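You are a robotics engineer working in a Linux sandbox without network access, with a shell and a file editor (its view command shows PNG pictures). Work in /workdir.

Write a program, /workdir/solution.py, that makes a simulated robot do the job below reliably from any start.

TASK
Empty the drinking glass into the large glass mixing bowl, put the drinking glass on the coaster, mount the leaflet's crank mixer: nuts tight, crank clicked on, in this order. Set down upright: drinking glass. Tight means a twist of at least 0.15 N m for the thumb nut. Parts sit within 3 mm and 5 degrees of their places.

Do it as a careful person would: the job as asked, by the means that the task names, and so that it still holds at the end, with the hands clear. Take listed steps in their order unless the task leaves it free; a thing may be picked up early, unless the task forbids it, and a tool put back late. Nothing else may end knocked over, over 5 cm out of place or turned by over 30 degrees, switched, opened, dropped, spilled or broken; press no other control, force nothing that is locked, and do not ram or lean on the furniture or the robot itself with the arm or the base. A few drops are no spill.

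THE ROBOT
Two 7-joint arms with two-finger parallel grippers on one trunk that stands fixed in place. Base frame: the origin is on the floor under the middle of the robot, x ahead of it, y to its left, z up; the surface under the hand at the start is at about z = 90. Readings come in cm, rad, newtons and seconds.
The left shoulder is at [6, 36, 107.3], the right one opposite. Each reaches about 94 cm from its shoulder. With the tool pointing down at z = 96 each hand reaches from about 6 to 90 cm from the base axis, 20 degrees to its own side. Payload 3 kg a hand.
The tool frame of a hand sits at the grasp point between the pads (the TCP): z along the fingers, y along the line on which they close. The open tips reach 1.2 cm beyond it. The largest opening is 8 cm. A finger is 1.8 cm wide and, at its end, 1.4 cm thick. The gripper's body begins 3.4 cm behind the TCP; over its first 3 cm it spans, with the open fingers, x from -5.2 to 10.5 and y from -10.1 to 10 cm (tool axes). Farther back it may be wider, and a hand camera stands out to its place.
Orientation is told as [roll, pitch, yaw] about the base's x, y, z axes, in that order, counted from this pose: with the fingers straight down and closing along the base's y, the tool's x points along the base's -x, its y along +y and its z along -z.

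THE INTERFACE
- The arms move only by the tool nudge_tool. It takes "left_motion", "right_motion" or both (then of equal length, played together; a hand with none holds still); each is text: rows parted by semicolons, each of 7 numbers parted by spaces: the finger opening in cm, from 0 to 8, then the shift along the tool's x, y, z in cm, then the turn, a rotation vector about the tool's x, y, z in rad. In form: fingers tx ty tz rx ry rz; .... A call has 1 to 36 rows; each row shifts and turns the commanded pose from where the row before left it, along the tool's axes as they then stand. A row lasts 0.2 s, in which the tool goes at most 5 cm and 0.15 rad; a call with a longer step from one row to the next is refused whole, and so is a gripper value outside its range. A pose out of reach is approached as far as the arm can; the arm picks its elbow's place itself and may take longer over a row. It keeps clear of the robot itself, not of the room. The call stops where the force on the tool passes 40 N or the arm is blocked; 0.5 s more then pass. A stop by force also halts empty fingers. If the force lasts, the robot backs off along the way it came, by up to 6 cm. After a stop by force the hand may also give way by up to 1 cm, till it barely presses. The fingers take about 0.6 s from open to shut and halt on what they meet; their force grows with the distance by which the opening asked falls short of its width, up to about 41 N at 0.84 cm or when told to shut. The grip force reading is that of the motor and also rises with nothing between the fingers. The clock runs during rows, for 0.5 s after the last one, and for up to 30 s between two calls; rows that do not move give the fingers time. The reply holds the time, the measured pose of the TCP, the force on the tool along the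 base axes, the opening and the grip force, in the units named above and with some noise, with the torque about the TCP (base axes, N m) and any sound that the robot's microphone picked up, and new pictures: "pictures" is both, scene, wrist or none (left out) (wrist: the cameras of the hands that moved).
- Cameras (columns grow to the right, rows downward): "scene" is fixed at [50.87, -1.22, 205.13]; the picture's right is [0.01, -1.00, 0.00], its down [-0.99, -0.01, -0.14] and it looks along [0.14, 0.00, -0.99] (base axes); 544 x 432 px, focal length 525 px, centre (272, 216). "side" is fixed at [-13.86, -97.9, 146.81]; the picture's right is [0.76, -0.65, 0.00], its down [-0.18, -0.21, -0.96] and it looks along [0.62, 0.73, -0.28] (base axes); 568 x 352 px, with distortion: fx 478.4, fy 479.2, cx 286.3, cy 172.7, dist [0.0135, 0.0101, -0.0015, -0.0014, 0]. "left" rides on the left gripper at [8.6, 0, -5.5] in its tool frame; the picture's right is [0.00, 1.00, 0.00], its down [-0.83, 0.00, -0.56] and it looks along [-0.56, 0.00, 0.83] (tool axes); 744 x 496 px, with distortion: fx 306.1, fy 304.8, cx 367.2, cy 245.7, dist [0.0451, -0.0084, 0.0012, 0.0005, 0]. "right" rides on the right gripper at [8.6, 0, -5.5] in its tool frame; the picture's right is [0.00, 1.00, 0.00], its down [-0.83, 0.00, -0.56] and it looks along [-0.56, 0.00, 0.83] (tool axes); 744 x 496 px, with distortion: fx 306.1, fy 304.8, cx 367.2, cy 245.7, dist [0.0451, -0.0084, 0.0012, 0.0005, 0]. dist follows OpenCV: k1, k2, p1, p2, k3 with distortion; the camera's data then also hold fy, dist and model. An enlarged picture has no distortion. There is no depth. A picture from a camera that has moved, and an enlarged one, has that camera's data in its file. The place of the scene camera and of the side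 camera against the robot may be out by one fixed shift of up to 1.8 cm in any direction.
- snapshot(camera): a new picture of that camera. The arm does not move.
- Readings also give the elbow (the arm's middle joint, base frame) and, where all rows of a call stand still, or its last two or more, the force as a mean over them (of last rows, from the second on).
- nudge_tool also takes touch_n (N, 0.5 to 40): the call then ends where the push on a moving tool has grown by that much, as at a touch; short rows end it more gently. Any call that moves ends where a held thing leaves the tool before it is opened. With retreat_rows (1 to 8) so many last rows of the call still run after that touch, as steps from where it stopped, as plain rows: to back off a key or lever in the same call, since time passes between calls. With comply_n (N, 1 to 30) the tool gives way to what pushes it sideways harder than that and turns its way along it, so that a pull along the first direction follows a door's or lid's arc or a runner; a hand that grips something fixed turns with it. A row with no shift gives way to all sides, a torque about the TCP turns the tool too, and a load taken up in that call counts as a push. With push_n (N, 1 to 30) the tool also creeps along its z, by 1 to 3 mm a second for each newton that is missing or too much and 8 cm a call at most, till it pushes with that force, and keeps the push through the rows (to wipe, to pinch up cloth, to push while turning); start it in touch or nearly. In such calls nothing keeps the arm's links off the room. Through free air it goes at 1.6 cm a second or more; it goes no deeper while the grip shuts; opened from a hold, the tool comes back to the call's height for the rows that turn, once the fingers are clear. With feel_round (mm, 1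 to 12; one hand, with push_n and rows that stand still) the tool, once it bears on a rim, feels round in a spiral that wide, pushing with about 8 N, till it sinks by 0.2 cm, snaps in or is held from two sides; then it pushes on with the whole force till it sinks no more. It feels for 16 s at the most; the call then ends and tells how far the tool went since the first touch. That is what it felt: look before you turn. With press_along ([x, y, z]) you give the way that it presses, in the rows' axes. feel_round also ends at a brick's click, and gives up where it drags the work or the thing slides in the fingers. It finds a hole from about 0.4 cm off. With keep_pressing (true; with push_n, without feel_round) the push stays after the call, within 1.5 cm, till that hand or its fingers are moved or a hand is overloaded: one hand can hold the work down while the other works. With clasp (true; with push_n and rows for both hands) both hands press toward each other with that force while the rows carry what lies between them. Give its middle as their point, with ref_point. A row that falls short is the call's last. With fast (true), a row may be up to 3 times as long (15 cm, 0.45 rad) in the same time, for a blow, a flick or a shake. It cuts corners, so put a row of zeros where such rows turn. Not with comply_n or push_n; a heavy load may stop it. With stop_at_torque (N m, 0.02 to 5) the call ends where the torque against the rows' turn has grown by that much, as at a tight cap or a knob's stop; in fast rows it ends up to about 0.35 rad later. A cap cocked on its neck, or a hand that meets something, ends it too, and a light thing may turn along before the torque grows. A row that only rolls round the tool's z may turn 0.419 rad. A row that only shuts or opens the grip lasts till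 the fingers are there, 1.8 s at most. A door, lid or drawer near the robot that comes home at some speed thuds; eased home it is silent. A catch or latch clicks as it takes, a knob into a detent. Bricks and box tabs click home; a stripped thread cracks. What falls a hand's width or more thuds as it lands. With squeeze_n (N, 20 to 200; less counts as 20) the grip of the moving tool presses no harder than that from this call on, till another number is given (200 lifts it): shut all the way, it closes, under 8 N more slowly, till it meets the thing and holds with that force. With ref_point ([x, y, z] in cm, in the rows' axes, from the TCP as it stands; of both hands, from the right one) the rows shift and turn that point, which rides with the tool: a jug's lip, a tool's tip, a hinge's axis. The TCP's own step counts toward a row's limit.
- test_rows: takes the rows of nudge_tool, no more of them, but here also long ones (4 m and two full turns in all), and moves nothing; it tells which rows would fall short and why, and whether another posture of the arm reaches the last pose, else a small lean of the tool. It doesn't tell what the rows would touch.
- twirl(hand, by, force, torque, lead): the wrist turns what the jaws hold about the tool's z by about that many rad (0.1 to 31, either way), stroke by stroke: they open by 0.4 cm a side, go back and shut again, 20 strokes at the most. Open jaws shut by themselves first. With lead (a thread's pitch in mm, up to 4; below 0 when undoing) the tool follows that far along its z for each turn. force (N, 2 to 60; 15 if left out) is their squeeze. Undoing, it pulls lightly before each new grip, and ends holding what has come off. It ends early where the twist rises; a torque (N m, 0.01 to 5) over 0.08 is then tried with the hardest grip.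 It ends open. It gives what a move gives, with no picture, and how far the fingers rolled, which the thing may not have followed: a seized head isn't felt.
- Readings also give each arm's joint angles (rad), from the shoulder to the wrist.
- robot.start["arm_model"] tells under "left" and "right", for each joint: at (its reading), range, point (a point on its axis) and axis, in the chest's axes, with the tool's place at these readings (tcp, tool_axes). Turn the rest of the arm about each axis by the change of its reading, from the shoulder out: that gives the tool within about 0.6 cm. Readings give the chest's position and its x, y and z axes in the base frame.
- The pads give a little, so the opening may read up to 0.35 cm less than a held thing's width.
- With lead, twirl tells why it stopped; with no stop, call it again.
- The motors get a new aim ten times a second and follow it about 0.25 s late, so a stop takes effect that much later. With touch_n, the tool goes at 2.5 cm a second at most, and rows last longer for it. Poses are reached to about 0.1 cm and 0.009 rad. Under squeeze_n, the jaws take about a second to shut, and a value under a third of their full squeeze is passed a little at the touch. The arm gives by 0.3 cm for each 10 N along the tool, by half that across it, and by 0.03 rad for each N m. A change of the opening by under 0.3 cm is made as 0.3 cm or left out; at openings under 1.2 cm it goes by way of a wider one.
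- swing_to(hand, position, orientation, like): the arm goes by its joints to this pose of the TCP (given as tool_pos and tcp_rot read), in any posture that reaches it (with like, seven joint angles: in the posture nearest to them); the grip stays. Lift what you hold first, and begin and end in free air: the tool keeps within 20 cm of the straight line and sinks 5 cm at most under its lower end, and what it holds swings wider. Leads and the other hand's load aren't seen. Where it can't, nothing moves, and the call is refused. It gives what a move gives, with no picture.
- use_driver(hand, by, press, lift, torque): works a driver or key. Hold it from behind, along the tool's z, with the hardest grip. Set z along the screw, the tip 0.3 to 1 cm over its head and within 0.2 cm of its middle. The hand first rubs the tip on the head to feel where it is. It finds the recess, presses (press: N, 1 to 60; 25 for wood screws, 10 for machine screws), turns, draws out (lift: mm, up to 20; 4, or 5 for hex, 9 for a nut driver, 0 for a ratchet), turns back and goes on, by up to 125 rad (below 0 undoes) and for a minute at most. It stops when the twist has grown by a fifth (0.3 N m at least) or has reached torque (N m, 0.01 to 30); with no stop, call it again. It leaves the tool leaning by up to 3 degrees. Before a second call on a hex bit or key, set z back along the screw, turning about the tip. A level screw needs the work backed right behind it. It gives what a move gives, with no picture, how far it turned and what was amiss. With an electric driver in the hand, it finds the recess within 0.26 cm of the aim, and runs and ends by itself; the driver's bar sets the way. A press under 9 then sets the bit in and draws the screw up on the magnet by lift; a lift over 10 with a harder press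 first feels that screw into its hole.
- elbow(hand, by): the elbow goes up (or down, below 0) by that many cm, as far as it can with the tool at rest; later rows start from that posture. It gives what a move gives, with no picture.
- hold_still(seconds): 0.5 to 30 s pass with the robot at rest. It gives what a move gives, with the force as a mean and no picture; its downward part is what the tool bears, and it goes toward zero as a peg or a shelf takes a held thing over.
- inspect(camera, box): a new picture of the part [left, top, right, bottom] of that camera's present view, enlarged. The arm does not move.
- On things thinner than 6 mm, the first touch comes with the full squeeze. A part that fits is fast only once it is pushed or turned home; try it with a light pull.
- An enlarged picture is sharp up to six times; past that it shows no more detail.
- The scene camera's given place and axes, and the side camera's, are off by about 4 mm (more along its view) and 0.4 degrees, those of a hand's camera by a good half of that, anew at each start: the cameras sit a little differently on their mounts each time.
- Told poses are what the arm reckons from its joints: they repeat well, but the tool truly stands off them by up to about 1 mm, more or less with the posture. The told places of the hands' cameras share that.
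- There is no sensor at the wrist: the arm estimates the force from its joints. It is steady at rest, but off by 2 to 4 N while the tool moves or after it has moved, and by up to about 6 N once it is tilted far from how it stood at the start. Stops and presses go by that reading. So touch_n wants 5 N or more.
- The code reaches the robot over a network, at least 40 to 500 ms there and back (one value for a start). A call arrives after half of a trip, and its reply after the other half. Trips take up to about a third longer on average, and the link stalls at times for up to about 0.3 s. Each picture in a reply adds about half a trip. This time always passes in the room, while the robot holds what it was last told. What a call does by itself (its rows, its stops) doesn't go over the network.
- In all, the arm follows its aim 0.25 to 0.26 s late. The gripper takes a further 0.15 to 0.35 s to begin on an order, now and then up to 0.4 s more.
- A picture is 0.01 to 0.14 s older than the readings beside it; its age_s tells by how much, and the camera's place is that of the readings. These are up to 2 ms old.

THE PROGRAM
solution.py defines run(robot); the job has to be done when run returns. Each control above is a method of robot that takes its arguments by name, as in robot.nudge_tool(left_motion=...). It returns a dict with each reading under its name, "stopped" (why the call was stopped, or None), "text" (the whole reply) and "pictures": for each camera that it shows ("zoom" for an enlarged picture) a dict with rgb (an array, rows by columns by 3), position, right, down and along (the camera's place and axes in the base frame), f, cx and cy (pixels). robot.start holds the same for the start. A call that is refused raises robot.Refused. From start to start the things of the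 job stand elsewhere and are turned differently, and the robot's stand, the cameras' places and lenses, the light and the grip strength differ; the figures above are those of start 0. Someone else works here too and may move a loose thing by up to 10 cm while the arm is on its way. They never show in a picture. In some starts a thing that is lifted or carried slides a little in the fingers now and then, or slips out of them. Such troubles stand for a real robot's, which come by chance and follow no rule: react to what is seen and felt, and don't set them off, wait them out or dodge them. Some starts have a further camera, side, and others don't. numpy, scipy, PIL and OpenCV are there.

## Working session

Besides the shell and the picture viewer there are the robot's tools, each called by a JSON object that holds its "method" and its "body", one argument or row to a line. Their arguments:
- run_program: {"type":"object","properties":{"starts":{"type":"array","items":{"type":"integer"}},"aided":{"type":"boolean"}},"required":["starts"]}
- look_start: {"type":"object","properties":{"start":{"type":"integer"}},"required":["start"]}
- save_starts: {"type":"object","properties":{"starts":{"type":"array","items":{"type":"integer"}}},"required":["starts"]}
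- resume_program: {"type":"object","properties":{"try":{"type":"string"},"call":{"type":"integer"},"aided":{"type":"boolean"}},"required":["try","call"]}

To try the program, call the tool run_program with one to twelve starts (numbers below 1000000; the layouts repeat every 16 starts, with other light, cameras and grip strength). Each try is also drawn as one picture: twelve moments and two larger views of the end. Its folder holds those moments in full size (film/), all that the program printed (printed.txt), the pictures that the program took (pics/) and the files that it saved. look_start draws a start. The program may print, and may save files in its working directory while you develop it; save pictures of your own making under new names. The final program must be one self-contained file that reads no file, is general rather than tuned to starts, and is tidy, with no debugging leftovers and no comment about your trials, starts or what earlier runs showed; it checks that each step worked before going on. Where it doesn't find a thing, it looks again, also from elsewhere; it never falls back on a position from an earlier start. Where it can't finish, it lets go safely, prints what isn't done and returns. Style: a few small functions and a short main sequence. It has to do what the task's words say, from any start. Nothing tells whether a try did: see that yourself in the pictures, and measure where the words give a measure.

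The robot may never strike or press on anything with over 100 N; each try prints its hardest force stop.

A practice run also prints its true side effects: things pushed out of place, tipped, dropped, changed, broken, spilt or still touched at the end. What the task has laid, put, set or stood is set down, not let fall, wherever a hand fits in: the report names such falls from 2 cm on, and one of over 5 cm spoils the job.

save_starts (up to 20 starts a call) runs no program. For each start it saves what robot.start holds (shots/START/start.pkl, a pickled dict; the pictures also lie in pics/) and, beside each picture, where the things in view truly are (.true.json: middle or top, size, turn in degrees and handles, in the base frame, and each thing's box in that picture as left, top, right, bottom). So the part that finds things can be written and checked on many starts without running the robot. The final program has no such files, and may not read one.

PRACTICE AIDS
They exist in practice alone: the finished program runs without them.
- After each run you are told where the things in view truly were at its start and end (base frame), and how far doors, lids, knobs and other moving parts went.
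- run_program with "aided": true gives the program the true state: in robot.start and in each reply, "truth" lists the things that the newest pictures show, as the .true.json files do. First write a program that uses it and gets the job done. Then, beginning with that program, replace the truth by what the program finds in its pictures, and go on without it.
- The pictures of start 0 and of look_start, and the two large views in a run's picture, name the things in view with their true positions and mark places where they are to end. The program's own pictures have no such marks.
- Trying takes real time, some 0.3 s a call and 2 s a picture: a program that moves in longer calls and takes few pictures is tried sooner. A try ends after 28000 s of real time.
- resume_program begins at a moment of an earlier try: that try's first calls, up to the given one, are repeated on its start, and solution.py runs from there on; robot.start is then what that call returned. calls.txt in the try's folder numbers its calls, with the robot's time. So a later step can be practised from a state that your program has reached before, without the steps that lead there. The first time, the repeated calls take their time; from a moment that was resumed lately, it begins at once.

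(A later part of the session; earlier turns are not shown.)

```bash
cd /workdir; cat src/f_plan.py
```

```text
# ---------------------------------------------------------------- planning

# What a grasp is good for; each does for the ones before it as well.
SHOVE, CARRY, MOUNT = range(3)
# pose: of the tool in the part's frame. aside: how far to the side the hand comes down before it slides in.
Grasp = namedtuple('Grasp', 'pose width opening cost use aside')
# poses: those that a part may take in the frame of the base. depth: how far above them it hovers first.
Seat = namedtuple('Seat', 'base poses depth')
# way: to a hover near the part. entry: from there to the grasp. push: a shift to make instead of taking the part.
Plan = namedtuple('Plan', 'arm grasp way entry push', defaults=[None])
ALL_ROUND = range(0, 360, 15)
REACH = 80.5
# A load at this level clears all that lies flat on the table.
LOW = TABLE + 6.5


def either_side(middle, *offsets):
    return sorted({sign * middle + side * offset for offset in (0, *offsets) for sign in (1, -1) for side in (1, -1)})


def grasps(use, point, width, spins, leans, skews=(0,), backs=(0,), cost=0.0, spare=1.6, aside=0.0):
    """Ways to close on a point of a part. The hand is spun about the part's z, skewed about x,
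    leans about its line of closing (degrees) and stands back along its fingers."""
    spins, skews, leans = [[(turn(axis, radians(angle)), abs(angle)) for angle in angles]
                           for axis, angles in ((Z, spins), (X, skews), (Y, leans))]
    centre, tips = shift(*point), [turn(Y, pi) @ shift(z=-back) for back in backs]
    return [Grasp(centre @ spun @ skewed @ leaning @ tip, width, min(width + spare, 8),
                  cost + min(skew, abs(skew - 90)) / 60 + (tip[2, 3] - backs[0]) / 2 + (use == MOUNT) * lean / 100, use, aside)
            for (spun, _), (skewed, skew), (leaning, lean), tip in product(spins, skews, leans, tips)]


def spares(shape, grasp):
    """Whether the open hand comes to a grasp without touching the part."""
    points = apply(inv(grasp.pose), shape.edges[::2, :3])
    return min(fingers(grasp.opening).distance(np.r_[points, points + Z, points + 2 * Z], 1), PALM.distance(points, 1)) > 0.22


@lru_cache
def grasps_of(kind):
    level, across = [angle + 90 for angle in either_side(90, 10, 20)], either_side(90, *range(7, 57, 7))
    if kind == 'glass':
        sets = [grasps(MOUNT, (0, 0, 8.0), 7.8, ALL_ROUND, (0, 6, 12), aside=side) for side in (3.1, -3.1)]
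    elif kind == 'bowl':
        sets = [grasps(MOUNT, apply(turn(Z, radians(spin)), (0, 11.1 * side, 9.6)), 0.5, [spin], [0], [-skew * side], spare=3)
                for spin, side, skew in product(ALL_ROUND, (1, -1), (8, 16))]
    elif kind == 'bridge':
        sets = [*[grasps(MOUNT, (x, 0, 0), 4.8, (0, 180), either_side(0, 20), cost=abs(x) / 8, spare=2.2) for x in (0, 5, -5)],
                *[grasps(CARRY, (x, 0, 2.1), 0.6, ALL_ROUND, either_side(0, 20)) for x in (STUD, -STUD)],
                *[grasps(CARRY, (x, 0, -0.5), 4.8, (0, 180), either_side(180, 20), either_side(0, 12, 24), spare=2.2)
                  for x in (0, 5, -5)],
                *[grasps(CARRY, apply(turn(Z, radians(angle)), (11.9, 0, z)), 0.6, (angle + 90, angle - 90), either_side(lean))
                  for angle in (15, -15, 165, -165) for lean, z in ((90, -2.15), (100, -2.35), (110, -2.5))]]
    elif kind == 'gearbox':
        sets = [grasps(MOUNT, (0, 0, 2.1), 4, (0, 180), either_side(0, 15), spare=2),
                grasps(MOUNT, (0, 0, 4.7), 1, ALL_ROUND, either_side(0, 20), cost=0.5),
                grasps(CARRY, (0, 0, 4.5), 1, either_side(90, 15), either_side(55, 10), backs=[0.6], cost=0.5),
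                *[grasps(CARRY, (x, 0, 0.6), 4, (0, 180), either_side(180, 20), spare=2) for x in (0, 3, -3)],
                *[grasps(CARRY, (x, 0, 1.5), 3, (90, -90), either_side(90, 20), [90], spare=2) for x in (2.6, -2.6)]]
    elif kind == 'nut':
        sets = [grasps(MOUNT, (0, 0, 1.45), 2.65, range(0, 360, 10), [0], spare=1.3),
                grasps(MOUNT, (0, 0, 1.1), 2.65, ALL_ROUND, either_side(20, 10), backs=[0.6], cost=0.3, spare=1.3),
                *[grasps(CARRY, (0, 0, z), 2.65, range(0, 360, 30), either_side(60, 4, 8, 14) + either_side(150, 4),
                         backs=(0.6, 0.95), spare=1.3)
                  for z in (0.8, 1.1, 1.35)]]
    elif kind == 'crank':
        sets = [grasps(MOUNT, (0, 0, 1.5), 2.2, (0, 180), [0]),
                grasps(CARRY, (5.6, 0, 3.6), 2.35, either_side(90, 10, 20), either_side(75, 8, 16, 24, 32), backs=(0.3, 0.6)),
                *[grasps(CARRY, point, width, (90, -90), across, (80, 90, 100), (0.3, 0.6), 0.3)
                  for point, width in (((2.9, 0, 0.55), 1.1), ((0, 0, 0.95), 1.9), ((5.6, 0, 2.3), 4.6))]]
    else:
        sets = [*[grasps(MOUNT, (0, 0, z), 1.4, ALL_ROUND, either_side(lean), backs=[0.3 * (lean > 0)])
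                  for lean, z in ((0, 1.95), (10, 1.8), (20, 1.85), (40, 1.9), (55, 1.82), (65, 1.77), (72, 1.72))],
                grasps(CARRY, (0, 0, 0.1), 3.7, level, across, either_side(0, 10, 20), (0.2, 0.7), 0.1, spare=1.3),
                grasps(CARRY, (0, 0, 1.75), 1.4, level, across, either_side(0, 12), [0.6], 0.5),
                grasps(CARRY, (0, 0, -2.65), 0.5, level, either_side(90, 7, 14), either_side(0, 12), [0.6], 0.4, spare=2),
                grasps(CARRY, (0, 0, -0.5), 1.8, (0, 180), across, range(69, 112, 7), [2.25], 0.7, spare=1.4),
                grasps(CARRY, (0, 0, -7.2), 2.7, level, across, either_side(0, 9), (0.3, 0.7), 0.6, spare=2),
                grasps(SHOVE, (0, 0, -7), 2.7, level, across, either_side(36, 9, 18), (0.3, 0.7), spare=2.8)]
    return [grasp for grasp in sum(sets, []) if grasp.use == MOUNT or spares(SHAPES[kind], grasp)]


class Room:
    """Points on all that is in the way, and the test of moves against them."""

    def __init__(self, things, clutter):
        self.points = np.vstack([clutter, *[apply(thing.pose, thing.shape.cloud) for thing in things]])
        self.tree, self.bowls = cKDTree(self.points), [thing for thing in things if thing.kind == 'bowl']
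        self.ceiling = 2 + max(apply(thing.pose, thing.shape.corners)[:, 2].max() for thing in things if thing.kind != 'leaflet')

    def gap(self, shape, pose):
        corners = apply(pose, shape.corners)
        low, high = corners.min(0), corners.max(0)
        if low[2] < TABLE:
            return -1
        near = self.points[self.tree.query_ball_point((low + high) / 2, norm(high - low) / 2 + 1)]
        return shape.distance(apply(inv(pose), near[near[:, 2] > low[2] - 2]), min(1.5, low[2] - TABLE))

    def hand_gap(self, tool, opening):
        return self.gap(PALM, tool) if self.gap(fingers(opening), tool) > 0.14 else -1

    def grasp_gap(self, tool, opening):
        """As hand_gap, but it also counts how near the fingers come to what stands beside them."""
        return min(self.hand_gap(tool, opening), 1.5 * self.gap(fingers(opening), shift(z=0.9) @ tool))

    def shows(self, part, tool):
        """Whether the hand's camera sees enough of a part on the table past the bowl."""
        return part.middle[2] > TABLE + 4 or all(
            bowl.shape.hides(apply(inv(bowl.pose) @ part.pose, part.shape.cloud), apply(inv(bowl.pose) @ tool, CAMERA)).mean() < 0.55
            for bowl in self.bowls)

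    def arm_gap(self, arm, joints):
        tool, pivots, _ = arm.forward(joints)
        balls = np.r_[[apply(tool, -21 * Z)], np.linspace(pivots[5], pivots[3], 6)]
        return np.minimum(self.tree.query(balls)[0], balls[:, 2] - TABLE).min() - 6.5

    def trace(self, arm, joints, way, opening, load=None, least=0.25):
        """The joint angles at the end of a way of tool poses, or None if it is blocked or out of reach.

        load: the shape of what is held and its pose in the hand."""
        legs = [between(*pair, 1.8, 0.12) for pair in zip(way, way[1:])]
        for pose in [pose for leg in legs for pose in leg[::-3][::-1]]:
            joints = arm.solve(pose, joints)
            if joints is None or joints[5] < 0.2 or self.arm_gap(arm, joints) < 0:
                return None
        for pose in sum(legs, [])[::-1]:
            if self.hand_gap(pose, opening) < least or load and self.gap(load[0], pose @ load[1]) < 0.1:
                return None
        return joints

    def raised(self, arm, tool, load=None, level=None):
        """The pose above tool at which the hand and its load pass over a level, or else everything, drawn in to be in reach."""
        corners = np.vstack([PALM.corners, 1.5 * Z, *([apply(load[1], load[0].corners)] if load else [])])
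        tool = shift(z=max(0, (level or self.ceiling) - apply(tool, corners)[:, 2].min())) @ tool
        inward = unit((arm.pivots[0] - place(tool)) * [1, 1, 0])
        return shift(*inward * max(0, arm.stretch(tool) - 79) * 1.15) @ tool

    def is_roomy(self, start, end, opening, load):
        return all(min(self.hand_gap(pose, opening), self.gap(load[0], pose @ load[1])) > 1.4
                   for pose in between(start, end, 2, 0.15))

    def ways(self, arm, start, end, opening, load):
        """Ways between two tool poses: straight if they are near, or else over the top.

        Where the table is free, a load is carried low, or at least turned there, so that it cannot fall far."""
        if norm(place(end) - place(start)) < 4 and norm(rotvec(end, start)) < 0.3:
            yield [end]
        first, last = self.raised(arm, start, load), self.raised(arm, end, load)
        upright = load and load[0] is SHAPES['glass']
        if load and start[2, 3] < first[2, 3] - 2:
            turned = shift(*place(start @ load[1] - end @ load[1])) @ end
            low, low_turned, low_end = [self.raised(arm, pose, load, LOW) for pose in (start, turned, end)]
            if place(end @ load[1])[2] < LOW and self.is_roomy(low, low_end, opening, load):
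                yield [low, low_end, end]
            if not upright and self.is_roomy(low, low_turned, opening, load):
                yield [low, low_turned, self.raised(arm, low_turned, load), last, end]
        yield [first, last, end]
        middle = (place(first) + place(last) + place(arm.park)) / 3 * [1, 1, 0] + Z * max(first[2, 3], last[2, 3])
        lean = turn(Z, -heading(-start[:3, 0])) @ shift(*-place(start)) @ start if upright else turn(Y, pi)
        for yaw in (0, pi / 2, -pi / 2):
            yield [first, self.raised(arm, shift(*middle) @ turn(Z, yaw) @ lean, load), last, end]

    def route(self, arm, joints, start, end, opening, load=None, least=0.25):
        """The first way from one tool pose to another that is free and in reach, and the joint angles then, or None."""
        for way in self.ways(arm, start, end, opening, load):
            if (reached := self.trace(arm, joints, [start, *way], opening, load, least)) is not None:
                return way, reached


def entries(tool, part_pose, grasp):
    """Ways by which the open hand may come to a grasp, as shifts of the tool."""
    along = tool[:3, 2]
    if grasp.aside:
        aside = np.cross(tool[:3, 1], -part_pose[:3, 2]) * grasp.aside
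        return [[aside + 5 * Z, aside]]
    ways = [[-5 * along], [-3 * along], [-10 * along]]
    if abs(tool[2, 1]) < 0.2 and along[2] > -0.95:
        ways += [[4 * Z], [(0.5 * Z - 7 * unit(along * [1, 1, 0])), 0.5 * Z]]
    return ways


def exit_steps(arm, tool, part_pose, grasp):
    """The shifts by which the open hand draws off a part; a short one at the end of the arm's reach."""
    ways = [steps[::-1] for steps in entries(tool, part_pose, grasp)[:2]]
    return ways[0] if arm.stretch(shift(*ways[0][-1]) @ tool) < REACH - 0.5 else ways[-1]


def plan_entry(room, arm, part, grasp, least):
    """The way to a hover near the part, the way on to the grasp and the joint angles there, or None."""
    tool = part.pose @ grasp.pose
    for steps in entries(tool, part.pose, grasp):
        entry = [shift(*step) @ tool for step in steps] + [tool]
        if arm.stretch(entry[0]) < REACH and room.hand_gap(entry[0], grasp.opening) > least and room.shows(part, entry[0]):
            route = room.route(arm, arm.joints, arm.pose, entry[0], grasp.opening, None, least)
            if route and (joints := room.trace(arm, route[1], entry, grasp.opening, None, least)) is not None:
                return route[0], entry, joints


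def plan_lift(room, arm, joints, tool, part, grip, width, least):
    """The way up off the table with a part, if need be first sideways, and the joint angles then, or None."""
    load = part.shape, grip
    slides = [[1.3 * Z, (reach * cos(angle), reach * sin(angle), 1.3)] for reach in (3, 6, 10, 14) for angle in radians(ALL_ROUND)]
    for steps in [[10.5 * Z if part.hangs else 2.5 * Z], *slides]:
        lift = [shift(*step) @ tool for step in steps]
        if min(room.hand_gap(lift[-1], width), room.gap(part.shape, lift[-1] @ grip) + least - 0.1) > least:
            low, high = [room.raised(arm, lift[-1], load, level) for level in (LOW, None)]
            reached = room.trace(arm, joints, [lift[0], *lift, low], width, load, least)
            if reached is not None and room.trace(arm, reached, [low, high], width, load, least) is not None:
                return [*lift, low], reached


def release_opening(grasp):
    return min(grasp.width + 1, 8)


def rests(part):
    """Sets of poses in which a part may be put by on the table, each one a step further from how it is mounted.

    From a pose that is tilted, it topples the way that it leans."""
    if part.kind in BARS and part.pose[2, 2] < 0.5:
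        rolls = [(0.4, 0.7), (2.5, 2.9)] if part.kind == 'bridge' else [(0,), (pi / 2, 2.8)]
        return [[pose for roll in group for side in (1, -1) for pose in all_ways(resting(part.kind, turn(X, roll * side)), 12)]
                for group in rolls]
    if part.kind == 'nut':
        return [[shift(z=z) @ pose @ spin for tilt in tilts for pose in all_ways(resting('nut', turn(Y, tilt)), 12)
                 for spin in all_ways(shift(), 12)] for tilts, z in (((0.2, 0.78), 0), ([1.75], 0.5))]
    poses = {'beater': [turn(Y, 1.48)], 'crank': [shift(), part.pose]}.get(part.kind, [shift()])
    return [all_ways(resting(part.kind, pose), 12) for pose in poses]


def toppled(kind, pose):
    """The pose into which a long part falls when it is let go on its edge."""
    if kind not in BARS:
        return pose
    roll = np.arctan2(pose[2, 1], pose[2, 2])
    rest = np.sign(roll) * (abs(roll) > 1) * (2.5 if kind == 'bridge' else pi / 2)
    return shift(*place(pose)[:2], TABLE) @ resting(kind, turn(Z, heading(pose[:3, 0])) @ turn(X, rest))


def above_table(tools):
    """Which of the tool poses point downward enough and keep the hand's body off the table."""
    return (tools[:, 2, 2] < -0.25) & ((tools[:, 2, :3] @ PALM.corners.T).min(1) + tools[:, 2, 3] > TABLE + 0.3)


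def landings(room, arm, grasp, grip, seats, slack=0.0):
    """Where a hand can put its load: its gap there, the seat, the load's pose on that, and the way down and off again.

    slack: how far above the seat the hand may have to stop."""
    for seat in seats:
        tools = seat.base.pose @ seat.poses @ inv(grip)
        for pose, tool in compress(zip(seat.poses, tools), above_table(shift(z=slack) @ tools)):
            steps = seat.depth * Z, slack * Z, *exit_steps(arm, tool, tool @ grip, grasp)
            way = [shift(*step) @ tool for step in steps]
            if max(map(arm.stretch, way)) < REACH + slack and (gap := room.hand_gap(way[1], release_opening(grasp))) > 0.3:
                yield gap, seat, pose, way


def plan_delivery(room, arm, joints, lead, shape, grip, grasp, seats, suits=None, slack=0.0):
    """The seat, the part's pose on it and the way to a hover over that from the end of the way lead, or None."""
    def effort(gap, seat, pose, way):
        # A place far from the table's edge is worth a longer way.
        return norm(rotvec(way[1], lead[-1])) / 3 + norm(place(way[1] - lead[-1])) / 80 - place(way[1] @ grip)[0] / 30 - gap
    for _, seat, pose, way in sorted(landings(room, arm, grasp, grip, seats, slack), key=lambda choice: effort(*choice))[:14]:
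        route = room.route(arm, joints, lead[-1], way[0], grasp.width, (shape, grip))
        if route and room.trace(arm, route[1], way, release_opening(grasp)) is not None and arm.reaches([*lead, *route[0], *way]):
            if not suits or suits(arm, grip, seat.base.pose @ pose):
                return seat, pose, route[0]


def open_grasps(arms, part, use, failed):
    """The arms and grasps for a part that are in reach, clear of the table and unlike the failed ones, handiest first."""
    choices = [grasp for grasp in grasps_of(part.kind) if grasp.use >= use]
    tools = part.pose @ np.array([grasp.pose for grasp in choices])
    usable = above_table(tools)
    for tool in failed:
        usable &= norm((tools - tool) @ np.diag([6, 6, 6, 1]), axis=(1, 2)) > 2.5
    efforts = [grasp.cost for grasp in choices] + tools[:, 2, 2] + 0.1 * tools[:, 0, 0] + abs(tools[:, 2, 1])
    ranked = []
    for arm in arms:
        stretch = norm(tools[:, :3, 3] - 21 * tools[:, :3, 2] - arm.pivots[0], axis=1)
        ranked += [(efforts[i] + max(0, stretch[i] - 60) / 40, arm, choices[i])
                   for i in np.flatnonzero(usable & (stretch < REACH))]
    return [(arm, grasp) for _, arm, grasp in sorted(ranked, key=lambda choice: choice[0])]


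def plan_move(room, choices, part, seats, suits=None, margins=(1.0, 0.6, 0.3)):
    """The first of the choices of arm and grasp that takes a part to one of the seats, with most room, or None."""
    @lru_cache(None)
    def gap_of(index):
        arm, grasp = choices[index]
        gap = room.grasp_gap(part.pose @ grasp.pose, grasp.opening)
        return gap if gap > 0 and any(landings(room, arm, grasp, inv(grasp.pose), seats)) else -1
    for least in margins:
        tries = 0
        for index, (arm, grasp) in enumerate(choices):
            if gap_of(index) < least or (tries := tries + 1) > 10 and tries % 5:
                continue
            if entry := plan_entry(room, arm, part, grasp, least):
                grip = inv(grasp.pose)
                lift = plan_lift(room, arm, entry[2], entry[1][-1], part, grip, grasp.width, least)
                if lift and plan_delivery(room, arm, lift[1], entry[0] + entry[1] + lift[0], part.shape, grip, grasp, seats, suits):
                    return Plan(arm, grasp, *entry[:2])
            if tries > 80:
                break


def plan_shove(room, choices, part):
    """A plan that pushes a lying beater out into the open with the hand loosely round it, or None."""
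    tall = cKDTree(room.points[room.points[:, 2] > TABLE + 7, :2])
    for least, (arm, grasp) in product((0.8, 0.3), choices):
        tool = part.pose @ grasp.pose
        if room.hand_gap(tool, grasp.opening) > least and (entry := plan_entry(room, arm, part, grasp, least)):
            pushes = [part.pose[:3, 1] * length + 0.1 * Z for length in (7, -7, 5, -5)]
            for push in sorted(pushes, key=lambda push: -tall.query((place(tool) + push)[:2])[0])[:2]:
                if room.trace(arm, entry[2], [tool, shift(*push) @ tool], grasp.opening, None, least) is not None:
                    return Plan(arm, grasp, *entry[:2], push)


def plan_pour(room, arm, grip, bowl):
    """The way to the bowl and the tool poses that tip the glass over it, away from the camera, or None."""
    load, tilts = (SHAPES['glass'], grip), np.arange(0, 109, 4)
    lip = shift(-4.06, 0, -10.8) @ turn(Z, -heading(-grip[0]))
    inward = unit((arm.pivots[0] - bowl.at) * [1, 1, 0])
    for rise, draw, swing in product((0, 1.5, 3, 4.5), (0, 2.5, 5), radians([-60, -45, -75, -30, -90, 60, 45, 75])):
        way = [shift(*bowl.at + inward * (draw + np.interp(tilt, (0, 30), (6, 0)))
                     + Z * np.interp(tilt, (0, 65), (23.5, 15 + rise))) @ turn(Z, heading(inward) + swing)
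               @ turn(Y, radians(tilt)) @ lip @ inv(grip) for tilt in tilts]
        if room.hand_gap(way[-1], 8) > 1 and (route := room.route(arm, arm.joints, arm.pose, way[0], 8, load)):
            if room.trace(arm, route[1], way, 8, load, 1) is not None and arm.reaches(route[0] + way):
                return route[0], way
```

```bash
cd /workdir; cat src/g_job.py
```

```text
# ---------------------------------------------------------------- looking, taking and putting

# Where a hand looks the table over from: x, y on its own side, z and pitch.
LOOKOUTS = [(52, 34, 128, 0.3), (68, 30, 124, 0.15), (68, 8, 122, 0), (50, 8, 128, 0.3)]
# For each part: what it goes on, its poses there and how far above them it is clear of that.
MOUNTS = {
    'glass': ('coaster', [all_ways(shift(z=0.6), 24)], 2),
    'bridge': ('bowl', [all_ways(turn(Z, pi / 2) @ shift(z=11.35), 2)], 3),
    'beater': ('bridge', [[shift(x) @ spin for spin in all_ways(shift(), 24)] for x in (HOLE, -HOLE)], 10.6),
    'gearbox': ('bridge', [all_ways(shift(z=0.68), 2)], 3.2),
    'nut': ('bridge', [[shift(x) @ spin for spin in all_ways(shift(z=1.68), 24)] for x in (STUD, -STUD)], 2.2),
    'crank': ('gearbox', [all_ways(shift(z=4.1), 2)], 1.7),
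}
# A held part may be as it was, have sagged or have turned: the support that each needs more, and the doubt.
SLIDES = [(0, [0.03] * 3 + [0.003] * 3), (0.02, [0.04, 0.04, 0.6] + [0.003] * 3), (0.06, [0.4] * 3 + [0.12] * 3)]
# Larger slips: out of the fingers and about their line, or down and about any axis of the tool.
PIVOTS = [turn(Y, angle / 10) @ shift(side / 2, 0, out)
          for angle, side, out in product(range(-10, 11), range(-2, 3), np.arange(0, 3, 0.4))]
TWISTS = [(shift(z=-sag), turn(axis, angle)) for sag, axis, angle in product((0, 1), (X, Y, Z), (-0.6, -0.3, 0.3, 0.6))]
# Where a part is tried, along the tool's x and y, till it goes home.
AIMS = [(0, 0), (0.13, 0), (-0.13, 0), (0, 0.13), (0, -0.13), *product((0.18, -0.18), repeat=2)]


class Cell:
    """The arms and what is known of the table.

    missed: things where they were last known. glimpses: near views in which one was missed.
    failed: tool poses of grasps that did not work. planned: the stops for the part that was last taken.
    slid: how far the bowl has been slid aside."""

    def __init__(self, robot):
        self.robot, self.arms = robot, [Arm(robot, side) for side in ('left', 'right')]
        self.things, self.missed, self.failed, self.glimpses = [], [], [], []
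        self.surveys, self.slid, self.bowl_doubted = 0, np.zeros(3), False
        self.clutter = self.places = self.planned = None
        self.table = Thing('coaster', shift(z=TABLE))

    def all(self, kind, loose=False):
        found = [thing for thing in self.things if thing.kind == kind and not (loose and thing.base)]
        if not found:
            raise Trouble(f'the {kind} is not to be seen')
        return found

    def holder(self):
        return next((arm for arm in self.arms if arm.held), None)

    def others(self, *but):
        return [thing for thing in self.things if thing not in (*but, *[arm.held for arm in self.arms])]

    def screens(self, *but):
        return [(thing.shape, thing.pose) for thing in self.others(*but) if thing.kind not in ('glass', 'side bowl')]

    def room(self, *but):
        return Room(self.others(*but), self.clutter)

    def stack(self, thing):
        """A thing and all that is seated on it."""
        return [thing, *[part for rider in self.things if rider.base is thing for part in self.stack(rider)]]

    def relocate(self, thing, pose):
        """Moves a thing with all that is on it. The seated gearbox takes the bridge along."""
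        change = pose @ inv(thing.pose)
        for part in self.stack(thing.kind == 'gearbox' and thing.base or thing):
            part.pose = change @ part.pose

    def route(self, arm, goal):
        """A way to a pose high over the table, or None."""
        route = self.things and self.room().route(arm, arm.joints, arm.pose, goal, round(arm.width, 1), arm.load, -2)
        way = route[0] if route else [shift(z=max(0, 122 - arm.pose[2, 3])) @ arm.pose, goal]
        return way if arm.reaches(way) else None

    def make_way(self, arm=None):
        """Parks the arms but this one and one that steadies something."""
        for other in self.arms:
            if other is not arm and not other.exit and norm(place(other.pose) - place(other.park)) > 2:
                if way := self.route(other, other.park):
                    other.go(*way)
                if not other.held and (not way or abs(other.joints - HOME).max() > 0.8):
                    other.swing_home()

    def survey(self):
        """Looks the table over, each time from other places, and finds anew what is not where it was."""
        views, self.glimpses, self.planned = self.glimpses, [], None
        back, yaw = [(0, 0), (8, 0.4), (3, -0.4)][self.surveys % 3]
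        for arm in self.arms:
            self.make_way(arm)
            shots = []
            if not arm.held and arm.opening < 8:
                arm.set_fingers(8)
            for x, y, z, pitch in LOOKOUTS:
                if way := self.route(arm, tool_pose((x - back, y * arm.sign, z), yaw * arm.sign, 0 if arm.held else pitch)):
                    arm.go(*way)
                shots.append((arm.snapshot(), arm.pose))
            if not self.surveys:
                arm.calibrate(shots)
            views += [arm.view(*shot) for shot in shots]
        self.surveys += 1
        lost = [thing for thing in self.others() if not thing.base and not self.finds_again(thing, views)]
        known = [thing for thing in self.things if thing not in lost]
        self.missed += lost
        self.things = find_things(views, known, self.missed)
        for old in lost:
            new = next((thing for thing in self.things[len(known):] if thing.kind == old.kind), None)
            if new and len(self.stack(old)) > 1:
                self.relocate(old, shift(*new.at - old.at) @ old.pose)
                self.things[self.things.index(new)], old.score = old, new.score
            elif not new and old.kind not in MOUNTS:
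                self.things.append(old)
        self.clutter, self.places = find_clutter(views, self.others())

    def finds_again(self, thing, views):
        screens = screens_of(self.others(thing))
        pose, score = thing.refit(best_views(views, thing.middle, 4, []) or views, doubt_of(thing.kind, thing.pose), screens)
        return min(score, thing.score) > NEEDED[thing.kind] and thing.distance(pose) < 0.8

    def look(self, arm):
        """A view from the arm's camera. The hold on its load is measured in it."""
        picture = arm.snapshot()
        if arm.held:
            self.measure_hold(arm, arm.view(picture, arm.pose, False))
        return arm.view(picture, arm.pose)

    def measure_hold(self, arm, view):
        def refit(cost, doubt, guess=None):
            pose = part.refit([view], doubt, screens, shift(*place(arm.pose)), guess)[0]
            return pose, support(match_edges(part.shape, pose, view, 0.06, screens), 0.08, shown) - cost
        part, screens, start = arm.held, self.screens(), inv(arm.grasp.pose)
        shown = match_edges(part.shape, part.pose, view, 0.06, screens)[:, 8].sum()
        finds, firm = [refit(*slide) for slide in SLIDES], False
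        if part.kind == 'glass':
            # It tapers, so the opening tells how far it has sunk in the fingers.
            sunk = 5 * (arm.width - arm.held_width)
            finds.append(refit(*SLIDES[1], arm.pose @ start @ shift(z=-sunk)))
            firm = sunk < 0.4
        if max(score for _, score in finds) < 0.6 and not firm:
            guesses = likeliest(part.shape, [arm.pose @ pivot @ start for pivot in PIVOTS], [view], shown)
            finds += [refit(0.12, [0.4] * 3 + [0.03] * 3, guess) for guess in guesses[:8]]
        if max(score for _, score in finds) < 0.35 and part.kind != 'glass':
            finds += [refit(0.17, SLIDES[2][1], sag @ arm.pose @ twist @ arm.grip) for sag, twist in TWISTS]
        pose, score = max(finds, key=lambda find: find[1])
        if score < 0.25 and not firm or arm.width < 0.2:
            raise Trouble(f'the {part.kind} has slipped in the hand')
        part.pose, arm.grip = pose, inv(arm.pose) @ pose

    def measure(self, thing, views):
        """Sets a thing's pose from near views. Tells how far that is from the one known before."""
        screens = self.screens(thing)
        if thing.kind == 'bowl' and views[-1].camera[2, 2] > -0.97:
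            return self.mind_bowl(thing, views)
        if max(view.sees(apply(thing.pose, thing.shape.cloud), screens).mean() for view in views) < 0.05:
            return 0
        pose, score = thing.search(views, screens)
        if score < 0.27:
            thing.score, self.glimpses = 0, views[-1:]
            raise Trouble(f'the {thing.kind} is not where it was')
        moved = thing.distance(pose)
        # The coaster is measured better from afar than past the glass.
        if thing.kind == 'coaster' and moved < 0.5:
            return 0
        if stands_level(thing.kind, thing.pose) and stands_level(thing.kind, pose):
            pose = shift(*place(pose)[:2], thing.at[2]) @ turn(Z, heading(pose[:3, 0]))
        self.relocate(thing, pose)
        return moved

    def mind_bowl(self, bowl, views):
        """Seen aslant, the rim is too faint to be measured. It can raise a doubt, but only once in a row."""
        pose, score = bowl.refit(views, doubt_of('bowl', bowl.pose), self.screens(bowl))
        doubted, self.bowl_doubted = self.bowl_doubted, score < 0.12 or bowl.distance(pose) > 1.2
        if self.bowl_doubted and not doubted:
            raise Trouble('the bowl may not be where it was')
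        return 0

    def overview(self):
        """Measures the bowl from straight above, where its rim shows truly, and returns that view."""
        bowl = self.all('bowl')[0]
        free = sorted([arm for arm in self.arms if not arm.held], key=lambda arm: -arm.sign * bowl.at[1])
        for arm, yaw in product(free, (0, 0.6, 1.2, 1.6)):
            tool = tool_pose((0, 0, 0), yaw * arm.sign, 0.6)
            tool = shift(*bowl.at + 36 * Z - apply(tool, CAMERA)) @ tool
            if arm.stretch(tool) < 78:
                self.make_way(arm)
                if way := self.route(arm, tool):
                    arm.set_fingers(8)
                    arm.go(*way)
                    view = self.look(arm)
                    self.measure(bowl, [view])
                    return view
        raise Trouble('the bowl is out of reach')

    def seats(self, kind):
        """The seats for a kind of part that are still free."""
        base, sites, depth = MOUNTS[kind]
        base = self.all(base)[0]
        taken = [thing.at for thing in self.things if thing.kind == kind and thing.base]
        return [Seat(base, poses, depth) for poses in sites if all(norm(place(base.pose @ poses[0]) - at) > 2 for at in taken)]

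    def note_seat(self, part):
        """Notes a loose part as seated if it lies in one of its places."""
        for seat in self.seats(part.kind):
            pose = min(seat.base.pose @ np.array(seat.poses), key=part.distance)
            if part.distance(pose) < (0.4 if part.kind == 'glass' else 0.9):
                part.base, part.pose = seat.base, pose

    def bare_place(self, x, y):
        return tuple(min(self.places, key=lambda spot: norm(spot - (x, y))))

    def stops(self, part):
        """The seats for a part, then places on the table to take it anew, each with the test that it leads on."""
        room, stops = self.room(part), [(self.seats(part.kind), None)]
        spots = {self.bare_place(*wish) for wish in ((56, 0), (52, 18), (52, -18), (42, 0))}
        for poses in rests(part):
            def leads_on(arm, grip, pose, seats=stops[-1][0], use=MOUNT if len(stops) == 1 else CARRY, known={}):
                if (key := (use, pose.tobytes())) not in known:
                    staged = Thing(part.kind, toppled(part.kind, pose))
                    known[key] = plan_move(room, open_grasps(self.arms, staged, use, []), staged, seats, None, [1.0])
                return known[key]
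            stops.append(([Seat(self.table, [shift(*spot) @ pose for pose in poses], 2) for spot in spots], leads_on))
        return stops

    def plan(self, parts, suits=None):
        """A part, and a plan that takes it to its seat, or else to a stop on the way, or else pushes it free; or None."""
        self.make_way()
        for level, part in product(range(3), parts):
            room, stops = self.room(part), self.stops(part)
            if level < len(stops):
                choices = open_grasps(self.arms, part, CARRY if level else MOUNT, self.failed)
                plan = plan_move(room, choices, part, stops[level][0], stops[level][1] or suits)
            else:
                plan = part.kind == 'beater' and plan_shove(room, open_grasps(self.arms, part, SHOVE, self.failed), part)
            if plan:
                self.planned = stops
                return part, plan
        self.failed.clear()

    def reach_for(self, part, choices):
        """Brings an open hand round the bowl or a part on it, by the first arm and grasp that will do. Returns the arm."""
        room = self.room(*self.stack(part.base)) if part.base else self.room()
        for arm, grasp in choices:
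            self.make_way(arm)
            if (entry := plan_entry(room, arm, part, grasp, 0.3)) and arm.reaches(entry[0] + entry[1]):
                self.approach(room, part, Plan(arm, grasp, *entry[:2]))
                return arm
        raise Trouble(f'no hand can get at the {part.kind}')

    def approach(self, room, part, plan):
        """Brings the open hand round a part, minding the part on the way."""
        arm, grasp = plan.arm, plan.grasp
        self.failed.append(plan.entry[-1])
        arm.set_fingers(grasp.opening)
        arm.go(*plan.way)
        views = [self.look(arm)]
        self.measure(part, views)
        tool = part.pose @ grasp.pose
        if norm(rotvec(tool, plan.entry[-1])) > 0.35 or room.hand_gap(shift(z=0.3) @ tool, grasp.opening) < 0.1:
            raise Trouble(f'the {part.kind} cannot be taken as planned')
        steps = [place(pose - plan.entry[-1]) for pose in plan.entry[:-1]]
        entry = [shift(*step) @ tool for step in (*steps, 0.8 * unit(steps[-1]))]
        arm.go(entry[0])
        arm.grasp, arm.exit = grasp, entry[-2::-1]
        if not all(map(arm.creep, entry[1:])):
            raise Trouble(f'the hand met something on its way to the {part.kind}')
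        self.measure(part, [*views, self.look(arm)])
        if norm(rotvec(part.pose @ grasp.pose, tool)) > 0.25 or not arm.creep(part.pose @ grasp.pose):
            raise Trouble(f'the hand does not get round the {part.kind}')
        self.failed.pop()

    def close(self, arm, part):
        """Shuts the hand on a part and measures the part as the fingers have lined it up."""
        arm.set_fingers(0)
        off_middle = apply(inv(arm.pose) @ part.pose, place(arm.grasp.pose))[1]
        self.relocate(part, shift(*-off_middle * arm.pose[:3, 1]) @ part.pose)
        self.failed.append(arm.pose)
        if arm.width < 0.2 or abs(arm.width - arm.grasp.width) > 0.8 or self.measure(part, [self.look(arm)]) > 1.6:
            part.score = 0
            raise Trouble(f'the fingers have no good hold on the {part.kind}')
        self.failed.pop()

    def take(self, part, plan):
        arm = plan.arm
        self.approach(self.room(part), part, plan)
        if plan.push is not None:
            arm.drag(plan.push, 6)
            raise Trouble(f'the {part.kind} had to be pushed free')
        self.close(arm, part)
        arm.held, arm.grip, arm.held_width = part, inv(arm.pose) @ part.pose, arm.width
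        for least in (1.0, 0.6, 0.3, 0):
            if lift := plan_lift(self.room(), arm, arm.joints, arm.pose, part, arm.grip, round(arm.width, 1), least):
                break
        else:
            self.failed.append(arm.pose)
            raise Trouble(f'there is no way to lift the {part.kind}')
        arm.exit = []
        arm.go(*lift[0], step=2.5)
        self.look(arm)
        return arm

    def align(self, arm, seat, pose, height, asides=()):
        """Brings the load to a height over its seat, by what the camera shows of both."""
        def hover():
            return shift(z=height) @ seat.base.pose @ pose @ inv(arm.grip)
        views, room = [], self.room()
        for aside in asides:
            tool = shift(*unit(hover()[:3, 1] * [1, 1, 0]) * aside) @ hover()
            if room.trace(arm, arm.joints, [arm.pose, tool], round(arm.width, 1), arm.load) is not None:
                arm.go(tool)
                views.append(self.look(arm))
        for _ in range(4):
            if norm(rotvec(hover(), arm.pose)) > 0.35:
                break
            arm.go(hover())
            views.append(self.look(arm))
            if seat.base is not self.table:
                self.measure(seat.base, views)
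            if arm.held.distance(hover() @ arm.grip) < 0.4:
                return
        raise Trouble(f'the {arm.held.kind} does not come into line')

    def sink(self, arm, tool, top, bottom, step):
        """Goes down between two heights over a tool pose, first by short steps that steer it onto the plumb line."""
        return all(arm.feel(shift(z=z) @ tool, step=step) < 0.3 for z in (top - 0.2, top - 0.5, top - 0.8, bottom))

    def lower(self, arm, seat, pose, offset):
        """Lowers the load onto its seat, offset along the tool's x and y. Tells whether it went all the way."""
        part, staged, height = arm.held, seat.base is self.table, seat.depth
        self.align(arm, seat, pose, height, (3.5, -3.5) * (not staged and part.kind in ('gearbox', 'nut', 'crank')))
        if height > 5:
            if not self.sink(arm, seat.base.pose @ pose @ inv(arm.grip), height, 2.4, 0.4):
                return False
            self.align(arm, seat, pose, height := 2.4)
        goal = seat.base.pose @ pose
        self.sink(arm, goal @ inv(arm.grip) @ shift(*offset), height, -0.3, 0.12)
        self.look(arm)
        return abs(apply(part.pose, part.shape.corners) - apply(goal, part.shape.corners))[:, 2].max() < (1 if staged else 0.45)

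    def release(self, arm, part):
        """Opens the hand and draws it off. A glass that has slipped is wedged by its rim, so the hand first slides down it."""
        wedged, arm.held, arm.exit = arm.held and arm.glass_slipped, None, []
        arm.set_fingers(release_opening(arm.grasp))
        if wedged:
            arm.move(part.pose @ arm.grasp.pose, step=0.3, angle=0.05, touch_n=30)
        steps = exit_steps(arm, arm.pose, part.pose, arm.grasp)
        arm.go(*[shift(*step * (1.3 if wedged else 1)) @ arm.pose for step in steps], step=2)

    def put(self, arm):
        """Puts the load on its seat, or else at a stop on the way."""
        self.make_way(arm)
        part, room, stops = arm.held, self.room(), (self.planned or self.stops(arm.held))[arm.grasp.use < MOUNT:]
        for stop in stops + [(seats, None) for seats, suits in stops if suits]:
            if delivery := plan_delivery(room, arm, arm.joints, [arm.pose], part.shape, arm.grip, arm.grasp, *stop, 0.3):
                break
        else:
            self.set_down(arm)
            raise Trouble(f'there is no way to carry the {part.kind} on')
        seat, pose, way = delivery
        arm.go(*way, step=2.5 if seat.base is self.table or part.kind == 'glass' else 4)
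        for offset in AIMS:
            if self.lower(arm, seat, pose, offset):
                break
            arm.go(shift(z=seat.depth + (seat.base.pose @ pose)[2, 3] - part.at[2]) @ arm.pose, step=1)
        else:
            (self.set_down if seat.base is self.table else self.put_aside)(arm)
            raise Trouble(f'the {part.kind} does not go home')
        if part.kind == 'crank' and seat.base is not self.table:
            self.click(arm)
            part.base, pose = seat.base, shift(z=-0.7) @ pose
        self.release(arm, part)
        part.pose = seat.base.pose @ pose
        if not part.base:
            self.measure(part, [self.look(arm)])
        if seat.base is self.table:
            part.settle(self.things)

    def put_aside(self, arm):
        arm.grasp = arm.grasp._replace(use=CARRY)
        self.put(arm)

    def click(self, arm):
        clicked = (any('snap' in arm.send(np.zeros((8, 6)), push_n=push)['text'] for push in (20, 30))
                   or 'snap' in arm.send([(0, 0, 0.04, 0, 0, 0)] * 8)['text'])
        arm.send(np.zeros((8, 6)), push_n=5)
        if not clicked:
            raise Trouble('the crank does not click on')

    def set_down(self, arm):
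        """Lowers the load onto a bare place till it touches, the glass upright, and lets go."""
        part, spot = arm.held, self.bare_place(46, 18 * arm.sign)
        tilt = unit(np.cross(part.pose[:3, 2], Z)) * np.arccos(min(1, part.pose[2, 2])) * (part.kind == 'glass')
        arm.move(shift(z=max(0, 120 - arm.pose[2, 3])) @ about(place(arm.pose), turn(tilt)) @ arm.pose)
        arm.go(shift(*spot - part.middle[:2]) @ arm.pose)
        arm.feel(shift(z=TABLE + 1 - arm.pose[2, 3]) @ arm.pose, step=0.4)
        self.release(arm, part)

    def let_go(self):
        """Frees the hands from what they are round, and from a load that has slipped out of place."""
        reply = self.robot.hold_still(seconds=1)
        for arm in self.arms:
            arm.read(reply)
            if arm.held and arm.width < 0.2:
                self.things.remove(arm.held)
                self.missed.append(arm.held)
                arm.held = None
            if way := arm.exit:
                arm.held, arm.exit = None, []
                arm.set_fingers(arm.grasp.opening)
                arm.move(*way, step=1)
        if arm := self.holder():
            try:
                self.look(arm)
            except Trouble:
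                return self.set_down(arm)
            if arm.glass_slipped:
                self.put_aside(arm)
```

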